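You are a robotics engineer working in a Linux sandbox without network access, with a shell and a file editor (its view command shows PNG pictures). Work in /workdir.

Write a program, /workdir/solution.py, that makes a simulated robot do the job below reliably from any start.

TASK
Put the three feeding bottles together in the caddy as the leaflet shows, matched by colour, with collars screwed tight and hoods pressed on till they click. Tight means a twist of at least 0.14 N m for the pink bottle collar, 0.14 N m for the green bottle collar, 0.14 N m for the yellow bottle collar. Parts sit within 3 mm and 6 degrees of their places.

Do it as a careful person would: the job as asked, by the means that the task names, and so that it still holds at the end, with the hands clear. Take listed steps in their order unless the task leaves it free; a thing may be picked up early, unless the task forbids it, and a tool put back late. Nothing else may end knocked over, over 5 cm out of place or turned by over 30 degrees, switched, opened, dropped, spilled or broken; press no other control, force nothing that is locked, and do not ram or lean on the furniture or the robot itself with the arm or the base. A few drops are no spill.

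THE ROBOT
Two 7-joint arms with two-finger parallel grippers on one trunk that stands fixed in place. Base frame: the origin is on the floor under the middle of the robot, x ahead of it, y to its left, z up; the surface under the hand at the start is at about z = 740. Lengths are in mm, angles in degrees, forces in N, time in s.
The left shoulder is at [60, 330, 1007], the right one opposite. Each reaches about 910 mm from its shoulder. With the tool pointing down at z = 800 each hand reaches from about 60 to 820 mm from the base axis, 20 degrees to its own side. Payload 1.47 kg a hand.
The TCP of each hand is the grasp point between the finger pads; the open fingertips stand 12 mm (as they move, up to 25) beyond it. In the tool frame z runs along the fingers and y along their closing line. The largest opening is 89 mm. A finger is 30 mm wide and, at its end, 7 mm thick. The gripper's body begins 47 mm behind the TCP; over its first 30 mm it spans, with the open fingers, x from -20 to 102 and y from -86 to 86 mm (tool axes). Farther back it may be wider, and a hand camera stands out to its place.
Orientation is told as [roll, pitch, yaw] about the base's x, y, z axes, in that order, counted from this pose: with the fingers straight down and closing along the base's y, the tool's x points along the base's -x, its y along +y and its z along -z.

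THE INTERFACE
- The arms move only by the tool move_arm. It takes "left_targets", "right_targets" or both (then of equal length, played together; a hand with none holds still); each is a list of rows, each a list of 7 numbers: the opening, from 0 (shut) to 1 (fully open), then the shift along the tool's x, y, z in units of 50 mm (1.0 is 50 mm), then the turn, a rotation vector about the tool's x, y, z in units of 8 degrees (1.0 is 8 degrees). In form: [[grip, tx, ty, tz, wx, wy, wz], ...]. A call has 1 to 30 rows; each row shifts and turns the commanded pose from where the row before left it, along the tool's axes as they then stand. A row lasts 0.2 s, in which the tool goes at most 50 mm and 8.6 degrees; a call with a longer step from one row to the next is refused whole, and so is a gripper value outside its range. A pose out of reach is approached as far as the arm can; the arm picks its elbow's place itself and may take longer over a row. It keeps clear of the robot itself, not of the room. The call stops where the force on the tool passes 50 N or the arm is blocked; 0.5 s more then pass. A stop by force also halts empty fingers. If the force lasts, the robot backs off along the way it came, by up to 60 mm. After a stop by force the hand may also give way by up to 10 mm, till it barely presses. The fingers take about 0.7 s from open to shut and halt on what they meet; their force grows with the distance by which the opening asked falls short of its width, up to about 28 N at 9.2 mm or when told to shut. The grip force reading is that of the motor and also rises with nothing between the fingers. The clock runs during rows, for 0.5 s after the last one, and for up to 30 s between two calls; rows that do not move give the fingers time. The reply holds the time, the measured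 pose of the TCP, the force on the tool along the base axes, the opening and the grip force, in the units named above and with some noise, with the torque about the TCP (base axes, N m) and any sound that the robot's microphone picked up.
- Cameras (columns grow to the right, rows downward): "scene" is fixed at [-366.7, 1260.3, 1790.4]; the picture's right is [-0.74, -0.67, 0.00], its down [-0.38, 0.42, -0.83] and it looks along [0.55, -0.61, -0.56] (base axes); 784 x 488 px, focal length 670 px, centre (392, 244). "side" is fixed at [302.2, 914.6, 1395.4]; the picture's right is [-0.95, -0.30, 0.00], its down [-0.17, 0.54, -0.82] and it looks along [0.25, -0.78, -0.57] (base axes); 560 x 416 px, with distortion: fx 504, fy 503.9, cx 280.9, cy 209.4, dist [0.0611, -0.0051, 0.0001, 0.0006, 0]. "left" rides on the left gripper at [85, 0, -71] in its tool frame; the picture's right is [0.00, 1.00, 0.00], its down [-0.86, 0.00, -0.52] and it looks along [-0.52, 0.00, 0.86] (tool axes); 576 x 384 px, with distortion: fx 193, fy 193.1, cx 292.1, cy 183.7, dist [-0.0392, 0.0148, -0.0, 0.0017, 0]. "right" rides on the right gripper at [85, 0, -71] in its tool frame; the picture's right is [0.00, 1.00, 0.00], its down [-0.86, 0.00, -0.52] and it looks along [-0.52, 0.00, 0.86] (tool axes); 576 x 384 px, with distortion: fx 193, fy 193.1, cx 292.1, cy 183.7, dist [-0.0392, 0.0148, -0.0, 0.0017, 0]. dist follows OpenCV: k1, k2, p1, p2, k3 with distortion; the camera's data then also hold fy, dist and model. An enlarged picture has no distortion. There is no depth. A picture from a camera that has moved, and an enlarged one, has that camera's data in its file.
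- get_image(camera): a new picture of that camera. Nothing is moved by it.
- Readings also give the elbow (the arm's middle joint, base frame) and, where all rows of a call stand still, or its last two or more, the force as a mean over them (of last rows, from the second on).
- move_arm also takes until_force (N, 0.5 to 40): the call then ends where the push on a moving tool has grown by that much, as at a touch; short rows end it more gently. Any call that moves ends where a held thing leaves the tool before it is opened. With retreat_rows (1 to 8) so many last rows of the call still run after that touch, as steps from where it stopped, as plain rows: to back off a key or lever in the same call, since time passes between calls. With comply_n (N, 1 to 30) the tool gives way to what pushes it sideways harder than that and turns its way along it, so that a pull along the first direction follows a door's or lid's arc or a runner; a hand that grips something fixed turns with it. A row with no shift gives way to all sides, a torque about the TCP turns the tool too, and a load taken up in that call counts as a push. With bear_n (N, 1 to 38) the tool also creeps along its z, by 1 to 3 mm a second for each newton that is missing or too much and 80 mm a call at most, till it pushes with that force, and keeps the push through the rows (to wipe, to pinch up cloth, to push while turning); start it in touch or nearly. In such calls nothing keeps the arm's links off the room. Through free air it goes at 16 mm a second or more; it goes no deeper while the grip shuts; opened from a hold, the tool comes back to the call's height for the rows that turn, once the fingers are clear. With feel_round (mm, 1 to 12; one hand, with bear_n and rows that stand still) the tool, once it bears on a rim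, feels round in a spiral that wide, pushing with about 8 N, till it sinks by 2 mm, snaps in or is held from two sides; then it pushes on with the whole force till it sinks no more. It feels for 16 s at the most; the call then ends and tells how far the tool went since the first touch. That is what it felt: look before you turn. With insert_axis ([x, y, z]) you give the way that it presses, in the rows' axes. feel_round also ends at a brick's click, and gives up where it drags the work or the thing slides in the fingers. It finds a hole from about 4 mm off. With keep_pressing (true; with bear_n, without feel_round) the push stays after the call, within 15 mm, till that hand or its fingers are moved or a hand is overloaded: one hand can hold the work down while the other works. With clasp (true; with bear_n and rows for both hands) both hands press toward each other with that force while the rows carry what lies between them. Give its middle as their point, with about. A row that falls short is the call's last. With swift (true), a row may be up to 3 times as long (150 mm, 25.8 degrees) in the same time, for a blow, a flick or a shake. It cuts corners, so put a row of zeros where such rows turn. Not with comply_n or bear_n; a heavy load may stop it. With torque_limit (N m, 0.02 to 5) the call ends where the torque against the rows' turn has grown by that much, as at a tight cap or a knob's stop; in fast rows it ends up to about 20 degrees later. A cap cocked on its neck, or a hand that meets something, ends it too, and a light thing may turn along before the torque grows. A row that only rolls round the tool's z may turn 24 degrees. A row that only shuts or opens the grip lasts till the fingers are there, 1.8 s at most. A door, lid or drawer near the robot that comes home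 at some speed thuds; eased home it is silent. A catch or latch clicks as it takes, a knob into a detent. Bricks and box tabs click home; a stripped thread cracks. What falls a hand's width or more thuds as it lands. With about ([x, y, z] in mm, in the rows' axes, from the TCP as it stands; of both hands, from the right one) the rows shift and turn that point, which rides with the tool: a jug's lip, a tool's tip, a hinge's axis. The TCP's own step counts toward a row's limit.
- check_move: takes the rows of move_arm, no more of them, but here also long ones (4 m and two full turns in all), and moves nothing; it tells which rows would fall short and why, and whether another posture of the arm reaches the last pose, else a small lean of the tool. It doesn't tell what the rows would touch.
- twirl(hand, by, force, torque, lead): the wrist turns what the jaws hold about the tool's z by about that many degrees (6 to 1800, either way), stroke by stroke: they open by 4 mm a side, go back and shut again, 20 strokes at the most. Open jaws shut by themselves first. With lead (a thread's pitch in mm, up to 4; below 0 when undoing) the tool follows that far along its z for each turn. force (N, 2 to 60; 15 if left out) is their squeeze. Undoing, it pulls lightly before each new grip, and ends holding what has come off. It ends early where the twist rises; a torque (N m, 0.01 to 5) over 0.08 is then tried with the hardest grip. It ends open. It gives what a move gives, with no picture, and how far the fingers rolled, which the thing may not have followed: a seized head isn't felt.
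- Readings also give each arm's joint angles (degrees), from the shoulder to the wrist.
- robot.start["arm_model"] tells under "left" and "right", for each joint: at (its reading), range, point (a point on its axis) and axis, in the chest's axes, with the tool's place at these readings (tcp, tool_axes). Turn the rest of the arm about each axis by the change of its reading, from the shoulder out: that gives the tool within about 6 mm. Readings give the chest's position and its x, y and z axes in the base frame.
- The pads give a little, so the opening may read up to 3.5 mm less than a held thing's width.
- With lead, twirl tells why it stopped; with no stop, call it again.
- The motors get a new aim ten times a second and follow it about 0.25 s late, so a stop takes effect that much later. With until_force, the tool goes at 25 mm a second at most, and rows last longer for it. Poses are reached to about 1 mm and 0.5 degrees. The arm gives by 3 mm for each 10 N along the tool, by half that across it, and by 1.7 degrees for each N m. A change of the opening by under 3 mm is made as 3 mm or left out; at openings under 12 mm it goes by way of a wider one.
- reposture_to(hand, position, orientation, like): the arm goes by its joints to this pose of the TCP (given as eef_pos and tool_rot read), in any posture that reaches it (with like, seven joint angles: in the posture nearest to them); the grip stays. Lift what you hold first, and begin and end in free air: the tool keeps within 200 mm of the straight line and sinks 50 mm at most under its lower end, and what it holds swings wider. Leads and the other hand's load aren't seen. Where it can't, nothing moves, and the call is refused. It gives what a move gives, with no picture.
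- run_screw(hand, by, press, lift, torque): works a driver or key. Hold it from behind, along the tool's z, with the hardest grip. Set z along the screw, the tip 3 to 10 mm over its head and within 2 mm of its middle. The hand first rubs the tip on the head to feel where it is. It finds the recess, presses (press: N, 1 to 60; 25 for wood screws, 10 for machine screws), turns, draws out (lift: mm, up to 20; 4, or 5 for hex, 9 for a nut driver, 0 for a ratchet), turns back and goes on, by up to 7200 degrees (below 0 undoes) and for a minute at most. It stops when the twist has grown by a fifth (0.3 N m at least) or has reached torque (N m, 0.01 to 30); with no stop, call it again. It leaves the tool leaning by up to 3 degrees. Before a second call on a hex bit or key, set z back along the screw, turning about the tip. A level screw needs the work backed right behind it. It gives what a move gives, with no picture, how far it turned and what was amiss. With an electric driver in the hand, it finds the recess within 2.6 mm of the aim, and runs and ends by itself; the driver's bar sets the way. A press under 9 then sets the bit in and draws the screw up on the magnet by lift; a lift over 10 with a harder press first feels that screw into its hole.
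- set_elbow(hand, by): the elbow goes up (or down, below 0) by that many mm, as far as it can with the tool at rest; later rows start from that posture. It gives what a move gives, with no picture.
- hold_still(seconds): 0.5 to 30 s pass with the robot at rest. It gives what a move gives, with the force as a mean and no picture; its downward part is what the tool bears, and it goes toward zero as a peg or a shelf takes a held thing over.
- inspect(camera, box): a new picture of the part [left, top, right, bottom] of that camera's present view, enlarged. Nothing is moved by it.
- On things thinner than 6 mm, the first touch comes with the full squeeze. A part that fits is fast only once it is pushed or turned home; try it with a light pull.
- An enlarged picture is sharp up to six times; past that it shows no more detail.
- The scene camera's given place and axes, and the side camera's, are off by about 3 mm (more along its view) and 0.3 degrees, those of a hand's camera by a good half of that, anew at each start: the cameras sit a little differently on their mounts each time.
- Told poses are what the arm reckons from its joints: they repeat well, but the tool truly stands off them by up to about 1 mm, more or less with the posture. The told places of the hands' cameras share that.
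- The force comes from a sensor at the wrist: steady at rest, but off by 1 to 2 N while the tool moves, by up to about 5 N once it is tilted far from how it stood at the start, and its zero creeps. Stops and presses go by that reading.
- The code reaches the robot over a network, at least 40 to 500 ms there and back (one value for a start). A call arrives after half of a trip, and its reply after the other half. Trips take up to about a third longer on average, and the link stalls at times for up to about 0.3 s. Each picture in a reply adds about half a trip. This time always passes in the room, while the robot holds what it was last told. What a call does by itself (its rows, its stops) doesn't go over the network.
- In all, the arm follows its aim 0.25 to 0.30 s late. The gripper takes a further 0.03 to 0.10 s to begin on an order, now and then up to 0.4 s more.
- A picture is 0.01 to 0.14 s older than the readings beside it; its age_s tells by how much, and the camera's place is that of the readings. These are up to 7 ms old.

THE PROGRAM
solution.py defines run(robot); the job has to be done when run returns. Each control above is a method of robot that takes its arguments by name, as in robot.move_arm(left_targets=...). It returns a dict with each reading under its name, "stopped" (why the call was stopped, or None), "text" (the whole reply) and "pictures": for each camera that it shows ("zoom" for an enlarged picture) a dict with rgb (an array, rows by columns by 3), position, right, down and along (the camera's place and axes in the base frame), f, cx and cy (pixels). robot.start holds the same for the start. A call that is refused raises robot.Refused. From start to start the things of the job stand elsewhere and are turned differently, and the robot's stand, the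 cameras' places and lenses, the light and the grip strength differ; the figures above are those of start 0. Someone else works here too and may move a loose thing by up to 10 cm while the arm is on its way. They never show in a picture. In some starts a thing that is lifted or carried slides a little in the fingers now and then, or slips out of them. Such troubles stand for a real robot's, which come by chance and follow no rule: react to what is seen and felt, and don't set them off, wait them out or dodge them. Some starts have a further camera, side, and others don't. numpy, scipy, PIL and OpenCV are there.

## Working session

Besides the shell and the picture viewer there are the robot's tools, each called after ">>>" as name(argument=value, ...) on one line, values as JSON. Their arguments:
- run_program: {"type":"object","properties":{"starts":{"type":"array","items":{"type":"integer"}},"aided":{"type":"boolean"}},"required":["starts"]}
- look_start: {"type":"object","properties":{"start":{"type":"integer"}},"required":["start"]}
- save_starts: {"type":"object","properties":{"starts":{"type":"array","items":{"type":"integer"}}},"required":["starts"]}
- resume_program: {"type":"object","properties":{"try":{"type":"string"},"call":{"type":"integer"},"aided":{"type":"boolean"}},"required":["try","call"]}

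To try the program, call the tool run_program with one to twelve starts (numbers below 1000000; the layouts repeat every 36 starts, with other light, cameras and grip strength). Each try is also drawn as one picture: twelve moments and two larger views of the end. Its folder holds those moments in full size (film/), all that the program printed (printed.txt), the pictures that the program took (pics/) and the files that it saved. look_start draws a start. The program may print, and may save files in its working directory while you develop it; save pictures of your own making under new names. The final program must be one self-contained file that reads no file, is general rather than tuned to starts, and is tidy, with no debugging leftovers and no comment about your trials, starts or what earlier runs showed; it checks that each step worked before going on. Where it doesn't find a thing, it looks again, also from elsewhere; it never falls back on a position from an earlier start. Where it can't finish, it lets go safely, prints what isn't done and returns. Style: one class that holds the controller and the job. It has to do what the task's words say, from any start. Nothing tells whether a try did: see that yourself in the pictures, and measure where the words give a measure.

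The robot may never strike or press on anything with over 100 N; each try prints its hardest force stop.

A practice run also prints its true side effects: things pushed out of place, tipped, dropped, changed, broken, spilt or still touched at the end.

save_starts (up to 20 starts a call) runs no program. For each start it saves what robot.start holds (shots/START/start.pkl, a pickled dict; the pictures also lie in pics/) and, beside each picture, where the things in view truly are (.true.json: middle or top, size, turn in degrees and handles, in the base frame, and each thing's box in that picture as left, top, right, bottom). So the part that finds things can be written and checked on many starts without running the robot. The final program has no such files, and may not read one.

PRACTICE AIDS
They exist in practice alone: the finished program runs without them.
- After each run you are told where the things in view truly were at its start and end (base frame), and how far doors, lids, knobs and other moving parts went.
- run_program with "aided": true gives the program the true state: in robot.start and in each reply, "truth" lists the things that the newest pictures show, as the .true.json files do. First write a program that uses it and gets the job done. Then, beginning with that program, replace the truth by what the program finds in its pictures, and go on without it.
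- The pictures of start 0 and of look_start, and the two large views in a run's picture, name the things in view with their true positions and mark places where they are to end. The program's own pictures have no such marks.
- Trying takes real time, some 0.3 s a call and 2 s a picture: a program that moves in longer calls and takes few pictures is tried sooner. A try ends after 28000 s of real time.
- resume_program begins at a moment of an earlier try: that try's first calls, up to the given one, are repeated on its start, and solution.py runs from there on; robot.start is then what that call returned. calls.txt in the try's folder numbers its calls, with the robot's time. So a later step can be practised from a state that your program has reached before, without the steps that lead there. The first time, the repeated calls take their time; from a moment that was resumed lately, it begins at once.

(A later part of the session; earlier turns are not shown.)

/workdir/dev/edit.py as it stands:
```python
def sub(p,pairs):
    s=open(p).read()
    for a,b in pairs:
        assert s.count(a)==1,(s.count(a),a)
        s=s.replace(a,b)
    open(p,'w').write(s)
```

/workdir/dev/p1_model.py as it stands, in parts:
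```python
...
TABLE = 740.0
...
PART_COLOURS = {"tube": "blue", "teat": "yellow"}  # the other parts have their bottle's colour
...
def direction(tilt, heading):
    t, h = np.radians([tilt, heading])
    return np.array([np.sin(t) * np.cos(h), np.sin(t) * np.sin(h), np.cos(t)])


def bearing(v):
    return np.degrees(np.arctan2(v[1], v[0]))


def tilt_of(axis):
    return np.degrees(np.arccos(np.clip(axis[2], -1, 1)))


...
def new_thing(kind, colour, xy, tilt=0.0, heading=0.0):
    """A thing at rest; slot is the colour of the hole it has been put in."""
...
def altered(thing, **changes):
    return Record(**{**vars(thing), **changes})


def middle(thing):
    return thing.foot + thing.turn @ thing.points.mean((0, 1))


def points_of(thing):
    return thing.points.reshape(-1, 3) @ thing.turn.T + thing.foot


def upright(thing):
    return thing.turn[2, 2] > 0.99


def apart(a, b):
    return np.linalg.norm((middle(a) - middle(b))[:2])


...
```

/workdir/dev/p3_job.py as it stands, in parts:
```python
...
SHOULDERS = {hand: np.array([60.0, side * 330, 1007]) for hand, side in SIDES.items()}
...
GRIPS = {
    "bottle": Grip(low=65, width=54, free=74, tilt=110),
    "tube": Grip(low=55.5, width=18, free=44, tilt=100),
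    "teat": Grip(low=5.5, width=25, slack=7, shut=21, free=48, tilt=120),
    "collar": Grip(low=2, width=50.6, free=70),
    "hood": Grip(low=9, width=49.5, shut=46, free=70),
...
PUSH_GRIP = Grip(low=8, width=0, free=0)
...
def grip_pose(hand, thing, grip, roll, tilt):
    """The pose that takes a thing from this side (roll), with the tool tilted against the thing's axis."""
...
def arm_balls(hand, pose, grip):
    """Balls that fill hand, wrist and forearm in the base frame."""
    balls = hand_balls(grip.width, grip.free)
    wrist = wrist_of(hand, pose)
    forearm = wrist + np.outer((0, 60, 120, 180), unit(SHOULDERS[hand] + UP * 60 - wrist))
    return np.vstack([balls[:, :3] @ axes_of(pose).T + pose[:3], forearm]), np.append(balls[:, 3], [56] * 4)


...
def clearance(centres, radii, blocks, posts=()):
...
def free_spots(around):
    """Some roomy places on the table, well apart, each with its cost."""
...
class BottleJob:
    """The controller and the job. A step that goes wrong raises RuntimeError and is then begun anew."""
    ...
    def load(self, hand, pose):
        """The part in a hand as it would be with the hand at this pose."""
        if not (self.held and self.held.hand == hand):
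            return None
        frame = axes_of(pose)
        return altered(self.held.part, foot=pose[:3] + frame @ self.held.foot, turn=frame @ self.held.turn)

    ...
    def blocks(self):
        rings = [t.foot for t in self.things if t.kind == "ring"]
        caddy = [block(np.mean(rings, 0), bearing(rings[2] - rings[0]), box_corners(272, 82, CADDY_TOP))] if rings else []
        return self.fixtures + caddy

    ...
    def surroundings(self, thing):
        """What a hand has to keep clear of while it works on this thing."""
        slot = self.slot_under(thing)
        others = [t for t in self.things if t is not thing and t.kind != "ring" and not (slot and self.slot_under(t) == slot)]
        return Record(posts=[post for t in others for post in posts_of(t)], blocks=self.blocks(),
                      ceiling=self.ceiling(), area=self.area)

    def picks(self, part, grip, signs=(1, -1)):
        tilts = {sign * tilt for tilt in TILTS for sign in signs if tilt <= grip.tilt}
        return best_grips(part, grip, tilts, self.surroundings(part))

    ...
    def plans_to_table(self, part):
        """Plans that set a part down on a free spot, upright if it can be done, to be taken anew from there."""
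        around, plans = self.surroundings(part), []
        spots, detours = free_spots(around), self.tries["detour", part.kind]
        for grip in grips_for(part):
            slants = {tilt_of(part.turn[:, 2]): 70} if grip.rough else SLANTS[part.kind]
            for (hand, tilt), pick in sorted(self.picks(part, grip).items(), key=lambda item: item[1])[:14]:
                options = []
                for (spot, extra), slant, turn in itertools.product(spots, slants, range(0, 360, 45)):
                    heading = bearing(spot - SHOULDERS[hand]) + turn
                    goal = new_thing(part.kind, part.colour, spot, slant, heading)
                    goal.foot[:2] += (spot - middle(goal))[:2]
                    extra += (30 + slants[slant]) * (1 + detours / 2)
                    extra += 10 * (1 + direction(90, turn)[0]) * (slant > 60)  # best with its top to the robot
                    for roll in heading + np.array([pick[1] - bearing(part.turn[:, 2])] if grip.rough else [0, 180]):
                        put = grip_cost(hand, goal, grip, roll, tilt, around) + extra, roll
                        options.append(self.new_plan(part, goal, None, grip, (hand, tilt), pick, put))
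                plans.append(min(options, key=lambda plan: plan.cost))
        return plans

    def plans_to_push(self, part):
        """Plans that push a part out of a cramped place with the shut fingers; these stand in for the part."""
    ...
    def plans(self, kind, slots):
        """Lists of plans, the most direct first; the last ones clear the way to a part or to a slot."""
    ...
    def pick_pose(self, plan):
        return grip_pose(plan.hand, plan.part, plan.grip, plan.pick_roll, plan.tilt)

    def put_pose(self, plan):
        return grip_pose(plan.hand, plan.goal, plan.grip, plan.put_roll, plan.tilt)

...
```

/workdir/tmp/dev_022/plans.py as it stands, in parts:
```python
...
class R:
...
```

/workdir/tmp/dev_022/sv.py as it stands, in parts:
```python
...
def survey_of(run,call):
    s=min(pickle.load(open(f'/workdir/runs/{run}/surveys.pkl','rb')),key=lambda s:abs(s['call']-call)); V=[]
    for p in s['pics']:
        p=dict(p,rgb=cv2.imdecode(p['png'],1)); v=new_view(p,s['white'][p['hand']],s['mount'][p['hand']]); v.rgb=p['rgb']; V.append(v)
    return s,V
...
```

```bash
cd /workdir && cat dev/replan.py && cat tmp/why.py && cat dev/sabotage.py && cat dev/debug.py && cat dev/build.py && ls runs | tail -30
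```

```text
# replan.py RUN call kind : plans offered on a saved survey
import sys,time; sys.path.insert(0,'/workdir/dev')
from sv import *
from plans import R
def replan(run,call,kind,again=False):
    s,V=survey_of(run,call); st=load(0); j=BottleJob(R(st)); LOG.job=j; j.make_way_for=lambda h:None
    j.things=[altered(t) for t in s['things']]; j.fixtures=s['blocks'][:-1]
    s0,_=survey_of(run,0); j.area=ConvexHull([t.foot[:2] for t in s0['things']]).equations
    if again:
        j.things=[t for t in j.things if t.slot]; j.things+=search(V,s['wanted'],[],j.showing(),s['blocks'])
    t0=time.time()
    for t in j.things:
        if t.kind==kind and not t.slot: print('  ',t.colour,t.foot.round(),int(tilt_of(t.turn[:,2])),int(bearing(t.turn[:,2])))
    for P in j.plans(kind,[c for c in COLOURS if not j.in_slot(kind,c)]):
        P=sorted(P,key=lambda p:p.cost)
        for p in P[:3]+[p for p in P if p.grip.rough][:1]: print(p.part.kind,p.slot,p.hand,p.tilt,'rough'*p.grip.rough+'push'*(p.grip is PUSH_GRIP),round(p.cost),p.goal.foot.round(),int(tilt_of(p.goal.turn[:,2])),int(bearing(p.goal.turn[:,2])),j.pick_pose(p).round(),j.put_pose(p).round())
        if P and P[0].cost<NO_WAY: break
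    print(round(time.time()-t0),'s')
if __name__=='__main__': replan(sys.argv[1],int(sys.argv[2]),sys.argv[3],len(sys.argv)>4)
import sys,time; sys.path.insert(0,'/workdir/dev')
from sv import *
from plans import R
run,call,kind=sys.argv[1],int(sys.argv[2]),sys.argv[3]
s,V=survey_of(run,call); j=BottleJob(R(load(0))); j.things=[altered(t) for t in s['things']]; j.fixtures=s['blocks'][:-1]
part=[t for t in j.things if t.kind==kind and not t.slot and not upright(t)][0]
print(middle(part).round(),bearing(part.turn[:,2]),[(t.kind,t.foot.round().tolist()) for t in j.things if t.kind in ('ring',) or (not t.slot and 0<apart(t,part)<150)], [b.corners.mean(0).round() for b in s['blocks']])
around=j.surroundings(part)
for grip in grips_for(part):
    out=[]
    for hand in SIDES:
        for tilt in {sg*t for t in TILTS for sg in (1,-1) if t<=grip.tilt}:
            for roll in bearing(part.turn[2])+np.arange(-180,180,15):
                c0=grip_cost(hand,part,grip,roll,tilt,Record(posts=[],blocks=[],ceiling=around.ceiling))
                if c0<NO_WAY:
                    pose=grip_pose(hand,part,grip,roll,tilt); C,Rr=arm_balls(hand,pose,grip); Rr=Rr*np.where(Rr>20,1.2,1)
                    g=[clearance(c[None],r,around.blocks,around.posts) for c,r in zip(C,Rr)]; k=int(np.argmin(g))
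                    out.append((round(min(g),1),hand,tilt,round(c0),pose[3:].round().tolist(),C[k].round().tolist(),round(Rr[k])))
    out.sort(reverse=True); print(grip,len(out))
    for o in out[:4]: print('  ',o)


# ======== development: drops parts on purpose
_pick = BottleJob.pick


def pick(self, plan):
    if not hasattr(self, "rng"):
        self.rng = np.random.default_rng(int(abs(sum(self.robot.start["pictures"]["scene"]["position"])) * 1000))
        self.sab = {kind: self.rng.integers(0, 3) for kind in STEPS if self.rng.random() < SHARE.get(kind, 0.6)}
        note("SABOTAGE", self.sab)
    if not _pick(self, plan):
        return False
    kind, hand = plan.part.kind, plan.hand
    if plan.slot and self.sab.get(kind, -1) == sum(k == kind for k, _ in self.done):
        del self.sab[kind]
        pose = self.pose[hand].copy()
        pose[3:5] += direction(90, self.rng.uniform(0, 360))[:2] * self.rng.uniform(2, 16)
        self.move(hand, pose)
        note("DROP", kind, plan.part.foot, int(tilt_of(plan.part.turn[:, 2])), "t", self.reply["time"])
        self.held = None
        self.fingers(hand, 80)
        raise RuntimeError("dropped on purpose")
    return True


BottleJob.pick = pick
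SHARE = {}

_table = BottleJob.plans_to_table


def plans_to_table(self, part):
    plans = _table(self, part)
    for plan in plans:
        if plan.grip.rough and not self.tries["detour", part.kind]:
            plan.cost -= 90
    return plans


BottleJob.plans_to_table = plans_to_table


# ======== development logging
import pickle, time, traceback
np.set_printoptions(suppress=True, precision=2)
LOG = Record(truth=[], calls=0, job=None, lines=[], pics=[], last=None, moves=[], rests=[], surveys=[], recent=[], seen=[], stale=True)


def note(*a):
    def f(x):
        if isinstance(x, np.ndarray): return str(np.round(x, 1).tolist())
        return f"{x:.2f}" if isinstance(x, (float, np.floating)) else str(x)
    LOG.lines.append(f"#{LOG.calls} " + " ".join(f(x) for x in a))


def true_of(t):
    H = {"bottle": 121, "tube": 66.5, "teat": 42, "collar": 20, "hood": 50}
    if t.kind == "ring":
        c = [np.array(u["centre"]) + (COLOURS.index(t.colour) - 1) * 95 * direction(90, u["yaw"]) + UP * 15 for u in LOG.truth if "caddy" in u["name"]]
        return (t.foot - c[0], 0) if c else (None, None)
    name = {"tube": "vent tube", "teat": "teat", "bottle": t.colour + " feeding bottle"}.get(t.kind, f"{t.colour} bottle {t.kind}")
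    mid = t.foot + t.turn[:, 2] * H[t.kind] / 2
    c = [(mid - u["centre"], u["tilt"]) for u in LOG.truth if u["name"] == name]
    return min(c, key=lambda e: np.linalg.norm(e[0])) if c else (None, None)


def note_fit(t, score, shown, old):
    import sys
    f = sys._getframe(2)
    tag = (f.f_back if f.f_code.co_name == "confirm" else f).f_code.co_name
    e, tilt = true_of(t)
    if tag != "<genexpr>": note(" ", tag, t.kind, t.colour, t.foot, "d", apart(t, old), score, int(shown), *(("ERR", e, tilt) if e is not None else ()))
    if tag not in ("survey", "<genexpr>"): snapshot(tag, t)


def note_check(plan, verdict):
    if "fall short" in verdict: note("check", plan.hand, plan.tilt, plan.cost, verdict[:160])


def note_plan(j, plan):
    note("PLAN", plan.part.kind, plan.part.colour, "->", plan.slot or (np.round(plan.goal.foot).tolist(), int(tilt_of(plan.goal.turn[:, 2]))), plan.hand + "ROUGH" * plan.grip.rough + "PUSH" * (plan.grip is PUSH_GRIP), plan.tilt, plan.cost, plan.part.foot, int(tilt_of(plan.part.turn[:, 2])), j.pick_pose(plan)[3:], j.put_pose(plan)[3:], "t", j.reply["time"])


def note_pictures(hand, pictures):
    LOG.recent = (LOG.recent if hand == "right" else []) + [dict({k: v for k, v in p.items() if k != "rgb"}, hand=hand, png=cv2.imencode(".png", p["rgb"])[1]) for p in pictures]


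def snapshot(tag, t):
    j = LOG.job
    LOG.pics.append(dict(tag=tag, call=LOG.calls, pic=LOG.last, thing=altered(t), things=[altered(u) for u in j.showing()], blocks=j.blocks(),
                         white=dict(j.white), mount=dict(j.mount), truth=LOG.truth, pose={h: j.measured(h) for h in SIDES}))


def note_held(j, seen, before, score, shown):
    part = j.held.part
    e, tilt = true_of(part)
    note("  held", part.kind, "d", middle(seen) - middle(part), "tilt", tilt_of(seen.turn[:, 2]), before, score, int(shown), "o", j.reply[j.held.hand + "_opening"], *(("ERR", e, tilt) if e is not None else ()))
    snapshot("held", part)


def note_rests(results):
    LOG.results = results


def note_free(free_score, free):
    results = LOG.results
    t = results[0][1]
    LOG.rests.append((t.kind, t.colour, [(round(float(a), 2), int(tilt_of(b.turn[:, 2]))) for a, b in results], round(float(free_score), 2), int(tilt_of(free.turn[:, 2])), np.round(middle(free) - middle(t)).tolist()))


def note_review(part, score, other_score, other):
    if not upright(part) or not upright(other):
        note("  rests", part.kind, int(tilt_of(part.turn[:, 2])), int(bearing(part.turn[:, 2])), score, [(round(float(a), 2), int(tilt_of(b.turn[:, 2])), int(bearing(b.turn[:, 2]))) for a, b in LOG.results], true_of(other))
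    snapshot("rests", part)


def note_lost(j):
    if j.held:
        now = j.measured(j.held.hand)
        note("LOST", j.held.part.kind, "foot", now[:3] + axes_of(now) @ j.held.foot, "from", j.held.origin[:3], "t", j.reply["time"])


def note_survey(j, wanted):
    loose = [t for t in j.things if not t.slot]
    LOG.truth = LOG.seen
    note("SURVEY", "t", j.reply["time"], len(loose), "of", len(wanted))
    for t, r in zip(loose, LOG.rests[-len(loose):]):
        e, tilt = true_of(t)
        if not upright(t) or t.foot[2] > 741 or r[2][0][0] < 0.65 or (e is not None and (np.linalg.norm(e) > 4 or tilt > 3)):
            note("     ", t.kind, t.colour, np.round(t.foot), "tilt", int(tilt_of(t.turn[:, 2])), "to", int(bearing(t.turn[:, 2])), r[2:5], *(("ERR", e, tilt) if e is not None else ()))
    LOG.surveys.append(dict(call=LOG.calls, pics=LOG.recent, white=dict(j.white), mount=dict(j.mount), things=[altered(t) for t in j.things], blocks=j.blocks(), wanted=wanted, truth=LOG.seen))
    LOG.seen = []


class Spy:
    def __init__(s, r): s.r = r; s.Refused = r.Refused; s.start = r.start
    def __getattr__(s, n):
        def f(**k):
            LOG.calls += 1
            if n == "inspect" and "overview" in [f.name for f in traceback.extract_stack(limit=4)] and LOG.stale: LOG.seen, LOG.stale = [], False
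            if n == "move_arm" and "until_force" in k: LOG.stale = True
            r = getattr(s.r, n)(**k)
            if n == "inspect":
                LOG.truth = r.get("truth") or []
                if k["box"] == [0, 0, 576, 384]:
                    LOG.seen = [u for u in LOG.seen if not any(u["name"] == w["name"] and np.linalg.norm(np.subtract(u["centre"], w["centre"])) < 5 for w in LOG.truth)] + LOG.truth
                p = r["pictures"]["zoom"]
                LOG.last = dict({k: v for k, v in p.items() if k != "rgb"}, hand=k["camera"], png=cv2.imencode(".png", p["rgb"])[1])
            extra = [l for l in r["text"].split("\n") if not l.startswith(("time", "left_", "right_", "chest", "left joints allow", "right joints allow")) and l.strip()] if n == "move_arm" else []
            if extra and not (len(extra) == 1 and "asked" in extra[0]): note("   >>", str(extra)[:160])
            if n == "move_arm": LOG.moves.append((LOG.calls, k, {a: b for a, b in r.items() if a not in ("pictures", "text", "truth")}))
            return r
        return f


def run(robot):
    global print
    real = print
    print = lambda *a: (note("PRINT", *a), real(*a))
    t0 = time.process_time()
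    try:
        LOG.job = BottleJob(Spy(robot))
        LOG.job.run()
    except Exception:
        note(traceback.format_exc()); real(traceback.format_exc()[-600:])
    note("cpu", time.process_time() - t0)
    open("log.txt", "w").write("\n".join(LOG.lines) + "\n")
    pickle.dump(LOG.pics, open("looks.pkl", "wb"))
    pickle.dump(LOG.surveys, open("surveys.pkl", "wb"))
    pickle.dump(LOG.moves, open("moves.pkl", "wb"))
import sys,re
s=''.join(open(f'/workdir/dev/{p}.py').read() for p in ('p1_model','p2_vision','p3_job'))
if 'final' in sys.argv:
    s=''.join(l for l in s.splitlines(True) if not re.match(r'\s*note(_\w+)?\(',l))
else: s+=open('/workdir/dev/debug.py').read()
if 'sab' in sys.argv: s+=open('/workdir/dev/sabotage.py').read()
open('/workdir/solution.py','w').write(s); compile(s,'solution.py','exec'); print(len(s.splitlines()),'lines')
016_start1
016_start21
016_start4
017_start1
018_start1
019_start1
020_start2
020_start21
020_start22
020_start27
020_start3
020_start31
021_start2
021_start27
022_start12
022_start16
022_start24
022_start29
022_start3
022_start31
022_start5
022_start8
023_start10
023_start13
023_start14
023_start15
023_start17
023_start6
023_start7
023_start9
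```

```bash
cd /workdir && time python dev/replan.py 023_start14 866 teat 2>&1 | tail -20
```

```text
   yellow [578. 240. 759.] 109 178
teat None left -110  94 [579. 268. 758.] 109 173 [557. 241. 771.  -1.   0.  -2.] [558. 270. 771.  -1.   0.  -7.]
teat None left -100  97 [579. 268. 758.] 109 173 [555. 241. 770.   9.  -0.  -2.] [556. 270. 770.   9.  -1.  -7.]
teat None left -90  102 [579. 268. 758.] 109 173 [553. 241. 770.  19.  -1.  -2.] [554. 271. 770.  19.  -2.  -7.]
teat None left 0 rough 102 [579. 268. 758.] 109 173 [558. 240. 769.   0.  -0. -15.] [560. 270. 769.   0.  -0. -20.]
1 s
real	0m2.260s
user	0m2.216s
sys	0m0.152s
```

```bash
cd /workdir && cat > tmp/t1.py <<'EOF'
import sys,time; sys.path.insert(0,'/workdir/dev')
from sv import *
from plans import R
run,call,kind=sys.argv[1],int(sys.argv[2]),sys.argv[3]
s,V=survey_of(run,call); j=BottleJob(R(load(0))); j.things=[altered(t) for t in s['things']]; j.fixtures=s['blocks'][:-1]
s0,_=survey_of(run,0); j.area=ConvexHull([t.foot[:2] for t in s0['things']]).equations
part=[t for t in j.things if t.kind==kind and not t.slot and not upright(t)][0]
for h,p in sorted(j.picks(part,GRIPS[kind]).items(),key=lambda i:i[1]): print(h,np.round(p), grip_pose(h[0],part,GRIPS[kind],p[1],h[1]).round())
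around=j.surroundings(part)
print([(s.round().tolist(),round(c)) for s,c in free_spots(around)])
for p in sorted(j.plans_to_table(part),key=lambda p:p.cost): print(p.hand,p.tilt,p.grip.rough,round(p.cost),p.goal.foot.round(),int(tilt_of(p.goal.turn[:,2])),j.put_pose(p).round())
EOF
python tmp/t1.py 023_start14 866 teat
```

```text
('left', -110) [ 1. -0.] [557. 241. 771.  -1.   0.  -2.]
('left', -100) [ 3. -0.] [555. 241. 770.   9.  -0.  -2.]
('left', -90) [ 6. -0.] [553. 241. 770.  19.  -1.  -2.]
('left', -120) [ 9. -0.] [559. 240. 772. -11.   0.  -2.]
[([560.0, 270.0, 740.0], 2), ([590.0, 150.0, 740.0], 3), ([470.0, -120.0, 740.0], 6), ([530.0, 420.0, 740.0], 8), ([380.0, -60.0, 740.0], 11), ([590.0, 360.0, 740.0], 14)]
left -110 False 94 [579. 268. 758.] 109 [558. 270. 771.  -1.   0.  -7.]
left -100 False 97 [579. 268. 758.] 109 [556. 270. 770.   9.  -1.  -7.]
left -90 False 102 [579. 268. 758.] 109 [554. 271. 770.  19.  -2.  -7.]
left 0 True 102 [579. 268. 758.] 109 [560. 270. 769.   0.  -0. -20.]
left 8 True 107 [579. 268. 758.] 109 [561. 269. 771.   8.  -3. -20.]
left -120 False 109 [579. 268. 758.] 109 [560. 270. 771. -11.   1.  -7.]
left 15 True 111 [579. 268. 758.] 109 [562. 269. 772.  14.  -5. -20.]
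left 22 True 115 [579. 268. 758.] 109 [560. 270. 773.  21.  -8. -20.]
left -8 True 115 [579. 268. 758.] 109 [559. 271. 771.  -8.   3. -20.]
left -15 True 122 [579. 268. 758.] 109 [560. 268. 772.   3. -15. 100.]
right 22 True 122 [604. 163. 758.] 109 [590. 150. 773.   0.  22.  89.]
left 30 True 123 [579. 268. 758.] 109 [558. 271. 773.  25. -17. -35.]
left -22 True 129 [579. 268. 758.] 109 [560. 270. 773.   4. -22. 100.]
left 38 True 134 [579. 268. 758.] 109 [556. 273. 773.  31. -22. -35.]
left -30 True 136 [579. 268. 758.] 109 [560. 273. 773.   5. -30. 100.]
left -38 True 143 [579. 268. 758.] 109 [559. 275. 773.   6. -37. 100.]
left 46 True 147 [575. 282. 758.] 108 [554. 274. 772.  38. -27. -35.]
left 55 True 159 [608. 144. 758.] 109 [590. 160. 771.  -2. -55. -92.]
```

```bash
cd /workdir && cat > tmp/t2.py <<'EOF'
import sys,time; sys.path.insert(0,'/workdir/dev')
from sv import *
from plans import R
run='023_start14'
s,V=survey_of(run,0); j=BottleJob(R(load(0))); base=[altered(t) for t in s['things']]; j.fixtures=s['blocks'][:-1]
j.area=ConvexHull([t.foot[:2] for t in base]).equations
j.things=[t for t in base if t.slot]
for kind,tilt in (('bottle',90),('tube',73),('tube',128),('teat',109),('collar',90),('collar',180),('hood',90),('hood',119),('hood',180),('tube',180)):
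    out=[]
    for turn in range(0,360,45) if tilt<180 else (0,):
        spot=np.array([560,270,740.]); h=bearing(spot-SHOULDERS['left'])+turn
        col=PART_COLOURS.get(kind,'pink')
        part=new_thing(kind,col,spot,tilt,h); j.things=[t for t in base if t.slot]+[part]
        P=next(j.plans(kind,['pink']))
        p=min(P,key=lambda p:p.cost)
        out.append(f"{turn}:{p.hand[0]}{p.tilt}{'R'*p.grip.rough}>{p.slot or int(tilt_of(p.goal.turn[:,2]))}={round(p.cost)}")
    print(kind,tilt,*out)
EOF
time python tmp/t2.py
```

```text
bottle 90 0:l90>89=77 45:l64>pink=61 90:l55>pink=47 135:l-55>pink=43 180:l-90>90=118 225:l-90>90=120 270:r-55>pink=41 315:l64>pink=61
tube 73 0:l73>72=46 45:l55>pink=39 90:l55>pink=38 135:l-22>pink=35 180:l-73>73=36 225:l-73>73=37 270:r55>pink=32 315:l55>pink=39
tube 128 0:l120>73=75 45:l120>73=75 90:l-100>73=74 135:l-73>73=59 180:l-73>73=54 225:r-73>73=53 270:r-82>72=64 315:l120>73=75
teat 109 0:l100>42=62 45:l100>42=62 90:l90>42=62 135:l82>42=64 180:l-73>42=64 225:l100>42=67 270:l90>42=62 315:l100>42=62
collar 90 0:l90>50=47 45:l90>50=48 90:l90>50=49 135:l90>50=55 180:l-55>50=49 225:r-55>50=52 270:l90>50=49 315:l90>50=48
collar 180 0:l-120>90=149
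hood 90 0:l82>25=61 45:l82>25=61 90:l82>25=61 135:l64>25=64 180:l-55>25=64 225:l73>25=64 270:l82>25=61 315:l82>25=61
hood 119 0:l90>25=91 45:l82>25=80 90:l90>25=84 135:l82>25=77 180:l-90>90=98 225:r-90>89=101 270:l90>25=84 315:l82>25=80
hood 180 0:l-120>90=146
tube 180 0:l135>73=105
real	1m32.650s
user	1m32.775s
sys	0m0.059s
```

```bash
cd /workdir && cat dev/edit.py && python - <<'EOF'
import sys; sys.path.insert(0,'dev')
from edit import sub
sub('dev/p3_job.py',[("""                    extra += 10 * (1 + direction(90, turn)[0]) * (slant > 60)  # best with its top to the robot
""","""                    if slant > 60:  # a lying part is best taken from across the arm, and is to lie otherwise than now
                        extra += 15 * abs(direction(90, turn)[0]) + 25 * (goal.turn[:, 2] @ part.turn[:, 2] > 0.8)
""")])
EOF
python dev/build.py && python dev/replan.py 023_start14 866 teat && python tmp/t2.py
```

```text
def sub(p,pairs):
    s=open(p).read()
    for a,b in pairs:
        assert s.count(a)==1,(s.count(a),a)
        s=s.replace(a,b)
    open(p,'w').write(s)
1571 lines
   yellow [578. 240. 759.] 109 178
teat None left -110  96 [562. 289. 758.] 109 -96 [557. 241. 771.  -1.   0.  -2.] [560. 268. 771.  -0.  -1.  83.]
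teat None left -100  102 [562. 289. 758.] 109 -96 [555. 241. 770.   9.  -0.  -2.] [560. 266. 770.   1.   9.  83.]
teat None left 0 rough 104 [562. 289. 758.] 109 -96 [558. 240. 769.   0.  -0. -15.] [560. 270. 769.   0.   0.  70.]
teat None left 0 rough 104 [562. 289. 758.] 109 -96 [558. 240. 769.   0.  -0. -15.] [560. 270. 769.   0.   0.  70.]
1 s
bottle 90 0:l90>90=68 45:l64>pink=61 90:l55>pink=47 135:l-55>pink=43 180:l-90>90=121 225:l-90>90=123 270:r-55>pink=41 315:l64>pink=61
tube 73 0:l73>73=38 45:l55>pink=39 90:l55>pink=38 135:l-22>pink=35 180:l-73>73=38 225:l-73>73=40 270:r55>pink=32 315:l55>pink=39
tube 128 0:l120>73=70 45:l120>73=70 90:l-100>73=70 135:l-73>73=61 180:l-73>73=56 225:r-73>73=56 270:r-82>73=62 315:l120>73=70
teat 109 0:l100>42=62 45:l100>42=62 90:l90>42=62 135:l82>42=64 180:l-73>42=64 225:l100>42=67 270:l90>42=62 315:l100>42=62
collar 90 0:l90>50=47 45:l90>50=48 90:l90>50=49 135:l90>50=55 180:l-55>50=49 225:r-55>50=52 270:l90>50=49 315:l90>50=48
collar 180 0:l-120>90=144
hood 90 0:l82>25=61 45:l82>25=61 90:l82>25=61 135:l64>25=64 180:l-55>25=64 225:l73>25=64 270:l82>25=61 315:l82>25=61
hood 119 0:l90>25=91 45:l82>25=80 90:l90>25=84 135:l82>25=77 180:l-90>90=101 225:l0R>118=102 270:l90>25=84 315:l82>25=80
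hood 180 0:l135>90=141
tube 180 0:l135>73=100
```

```bash
cd /workdir && cat > tmp/t3.py <<'EOF'
import sys,time; sys.path.insert(0,'/workdir/dev')
from sv import *
from plans import R
run,call,kind=sys.argv[1],int(sys.argv[2]),sys.argv[3]
s,V=survey_of(run,call); j=BottleJob(R(load(0))); j.things=[altered(t) for t in s['things']]; j.fixtures=s['blocks'][:-1]
s0,_=survey_of(run,0); j.area=ConvexHull([t.foot[:2] for t in s0['things']]).equations
part=[t for t in j.things if t.kind==kind and not t.slot and not upright(t)][0]
print(middle(part).round(),bearing(part.turn[:,2]),[(t.kind,t.foot.round().tolist()) for t in j.things if t.kind in ('ring',) or (not t.slot and 0<apart(t,part)<150)], [b.corners[:,:2].round()[::2].tolist() for b in j.blocks()])
around=j.surroundings(part); centre, points = np.append(middle(part)[:2], TABLE), points_of(part)
for heading in range(0,360,20):
    way=direction(90,heading)
    print(heading,[round(min(clearance(points + way * k * L, 0, around.blocks, around.posts) for k in (0.3, 0.6, 1))) for L in (70,150)],end='; ')
print()
for p in sorted(j.plans_to_push(part),key=lambda p:p.cost)[:6]:
    print(p.hand,p.tilt,round(p.cost),j.pick_pose(p).round(),j.put_pose(p).round())
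    for pose in (j.pick_pose(p),j.put_pose(p)):
        C,Rr=arm_balls(p.hand,pose,PUSH_GRIP); Rr=Rr*np.where(Rr>20,1.2,1)
        g=[clearance(c[None],r,around.blocks,around.posts) for c,r in zip(C,Rr)]; k=int(np.argmin(g)); print('    ',round(g[k],1),C[k].round(),Rr[k])
EOF
python tmp/t3.py 023_start10 800 teat; python tmp/t3.py 023_start17 185 bottle; ls runs/023_start10 runs/023_start10/film | head -40
```

```text
[ 582. -180.  752.] 27.110347857949538 [('ring', [521.0, 57.0, 770.0]), ('ring', [537.0, -36.0, 770.0]), ('ring', [554.0, -130.0, 770.0]), ('collar', [508.0, -282.0, 740.0])] [[[627.0, -370.0], [627.0, -170.0], [673.0, -370.0], [673.0, -170.0]], [[799.0, -279.0], [951.0, -274.0], [1001.0, -272.0]], [[473.0, 90.0], [554.0, 104.0], [521.0, -178.0], [601.0, -163.0]]]
0 [-22, -22]; 20 [-12, -6]; 40 [-13, -10]; 60 [-22, -20]; 80 [-28, -28]; 100 [-30, -30]; 120 [-29, -29]; 140 [-28, -28]; 160 [-20, -19]; 180 [-8, -6]; 200 [4, 8]; 220 [6, 0]; 240 [3, 0]; 260 [18, 7]; 280 [14, 0]; 300 [-9, -23]; 320 [-23, -23]; 340 [-23, -23]; 
left 0 1044 [ 619. -180.  773.   -0.   -0.  -90.] [ 459. -180.  773.   -0.   -0.  -90.]
     -7.7 [ 627. -172.  776.] 7.5
     14.9 [ 493. -165.  843.] 28.799999999999997
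left 0 1044 [ 619. -180.  773.    0.    0.   90.] [ 459. -180.  773.    0.    0.   90.]
     -7.7 [ 627. -188.  776.] 7.5
     14.9 [ 493. -165.  843.] 28.799999999999997
left 12 1044 [ 619. -178.  775.    0.   12.   90.] [ 459. -178.  775.    0.   12.   90.]
     -7.7 [ 627. -187.  777.] 7.5
     22.7 [ 493. -178.  847.] 28.799999999999997
left -12 1044 [ 619. -178.  775.    0.   12.  -90.] [ 459. -178.  775.    0.   12.  -90.]
     -7.7 [ 627. -171.  780.] 7.5
     22.7 [ 493. -178.  847.] 28.799999999999997
left 25 1044 [ 619. -181.  777.    0.   25.   90.] [ 459. -181.  777.    0.   25.   90.]
     -7.7 [ 627. -190.  776.] 7.5
     29.9 [ 492. -207.  813.] 13.0
left -25 1044 [ 619. -181.  777.    0.   25.  -90.] [ 459. -181.  777.    0.   25.  -90.]
     -17.7 [ 629. -285.  805.] 31.2
     17.5 [ 469. -285.  805.] 31.2
[653. -78. 767.] -97.594084206977 [('ring', [564.0, 118.0, 770.0]), ('ring', [560.0, 22.0, 770.0]), ('ring', [555.0, -72.0, 770.0]), ('tube', [772.0, -166.0, 740.0])] [[[677.0, -320.0], [677.0, -120.0], [723.0, -320.0], [723.0, -120.0]], [[828.0, -280.0], [981.0, -291.0], [1031.0, -294.0]], [[525.0, 160.0], [606.0, 157.0], [513.0, -111.0], [595.0, -115.0]]]
0 [-11, -11]; 20 [-4, 4]; 40 [2, 18]; 60 [7, 2]; 80 [10, 0]; 100 [13, -4]; 120 [-9, -29]; 140 [-19, -29]; 160 [-25, -30]; 180 [-26, -30]; 200 [-23, -29]; 220 [-14, -23]; 240 [1, -6]; 260 [3, 0]; 280 [-16, -22]; 300 [-23, -23]; 320 [-23, -23]; 340 [-23, -22]; 
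right 0 30 [ 617. -140.  773.    0.   -0.  -30.] [657. -71. 773.   0.  -0. -30.]
     11.5 [ 609. -131.  752.] 3.8
     16.4 [ 648. -103.  816.] 13.0
right 0 44 [ 641. -146.  773.    0.   -0.  -10.] [655. -67. 773.   0.  -0. -10.]
     11.3 [ 655. -115.  816.] 13.0
     11.3 [ 657. -101.  816.] 13.0
right 12 53 [ 643. -147.  775.   12.   -2.  -10.] [671.  11. 775.  12.  -2. -10.]
     14.0 [ 659. -145.  757.] 3.8
     36.5 [649. -19. 816.] 13.0
right 12 57 [ 643. -147.  775.   12.   -2.  -10.] [657. -68. 775.  12.  -2. -10.]
     14.0 [ 659. -145.  757.] 3.8
     14.6 [ 650. -100.  820.] 13.0
right 12 67 [ 619. -141.  775.   10.   -6.  -30.] [659. -72. 775.  10.  -6. -30.]
     5.5 [611. -97. 841.] 28.799999999999997
     7.7 [617. -87. 841.] 28.799999999999997
left 12 68 [ 619. -141.  775.   10.   -6.  -30.] [659. -72. 775.  10.  -6. -30.]
     5.5 [611. -97. 841.] 28.799999999999997
     7.7 [617. -87. 841.] 28.799999999999997
runs/023_start10:
calls.txt
film
film.png
log.txt
looks.pkl
moves.pkl
pics
printed.txt
solution.py
surveys.pkl

runs/023_start10/film:
00_0s.png
01_76s.png
02_125s.png
03_208s.png
04_340s.png
05_547s.png
06_759s.png
07_993s.png
08_1245s.png
09_1552s.png
10_1908s.png
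11_2253s.png
```

```bash
cd /workdir && python dev/build.py && cp -r dev tmp/dev_024
```

```text
1571 lines
```

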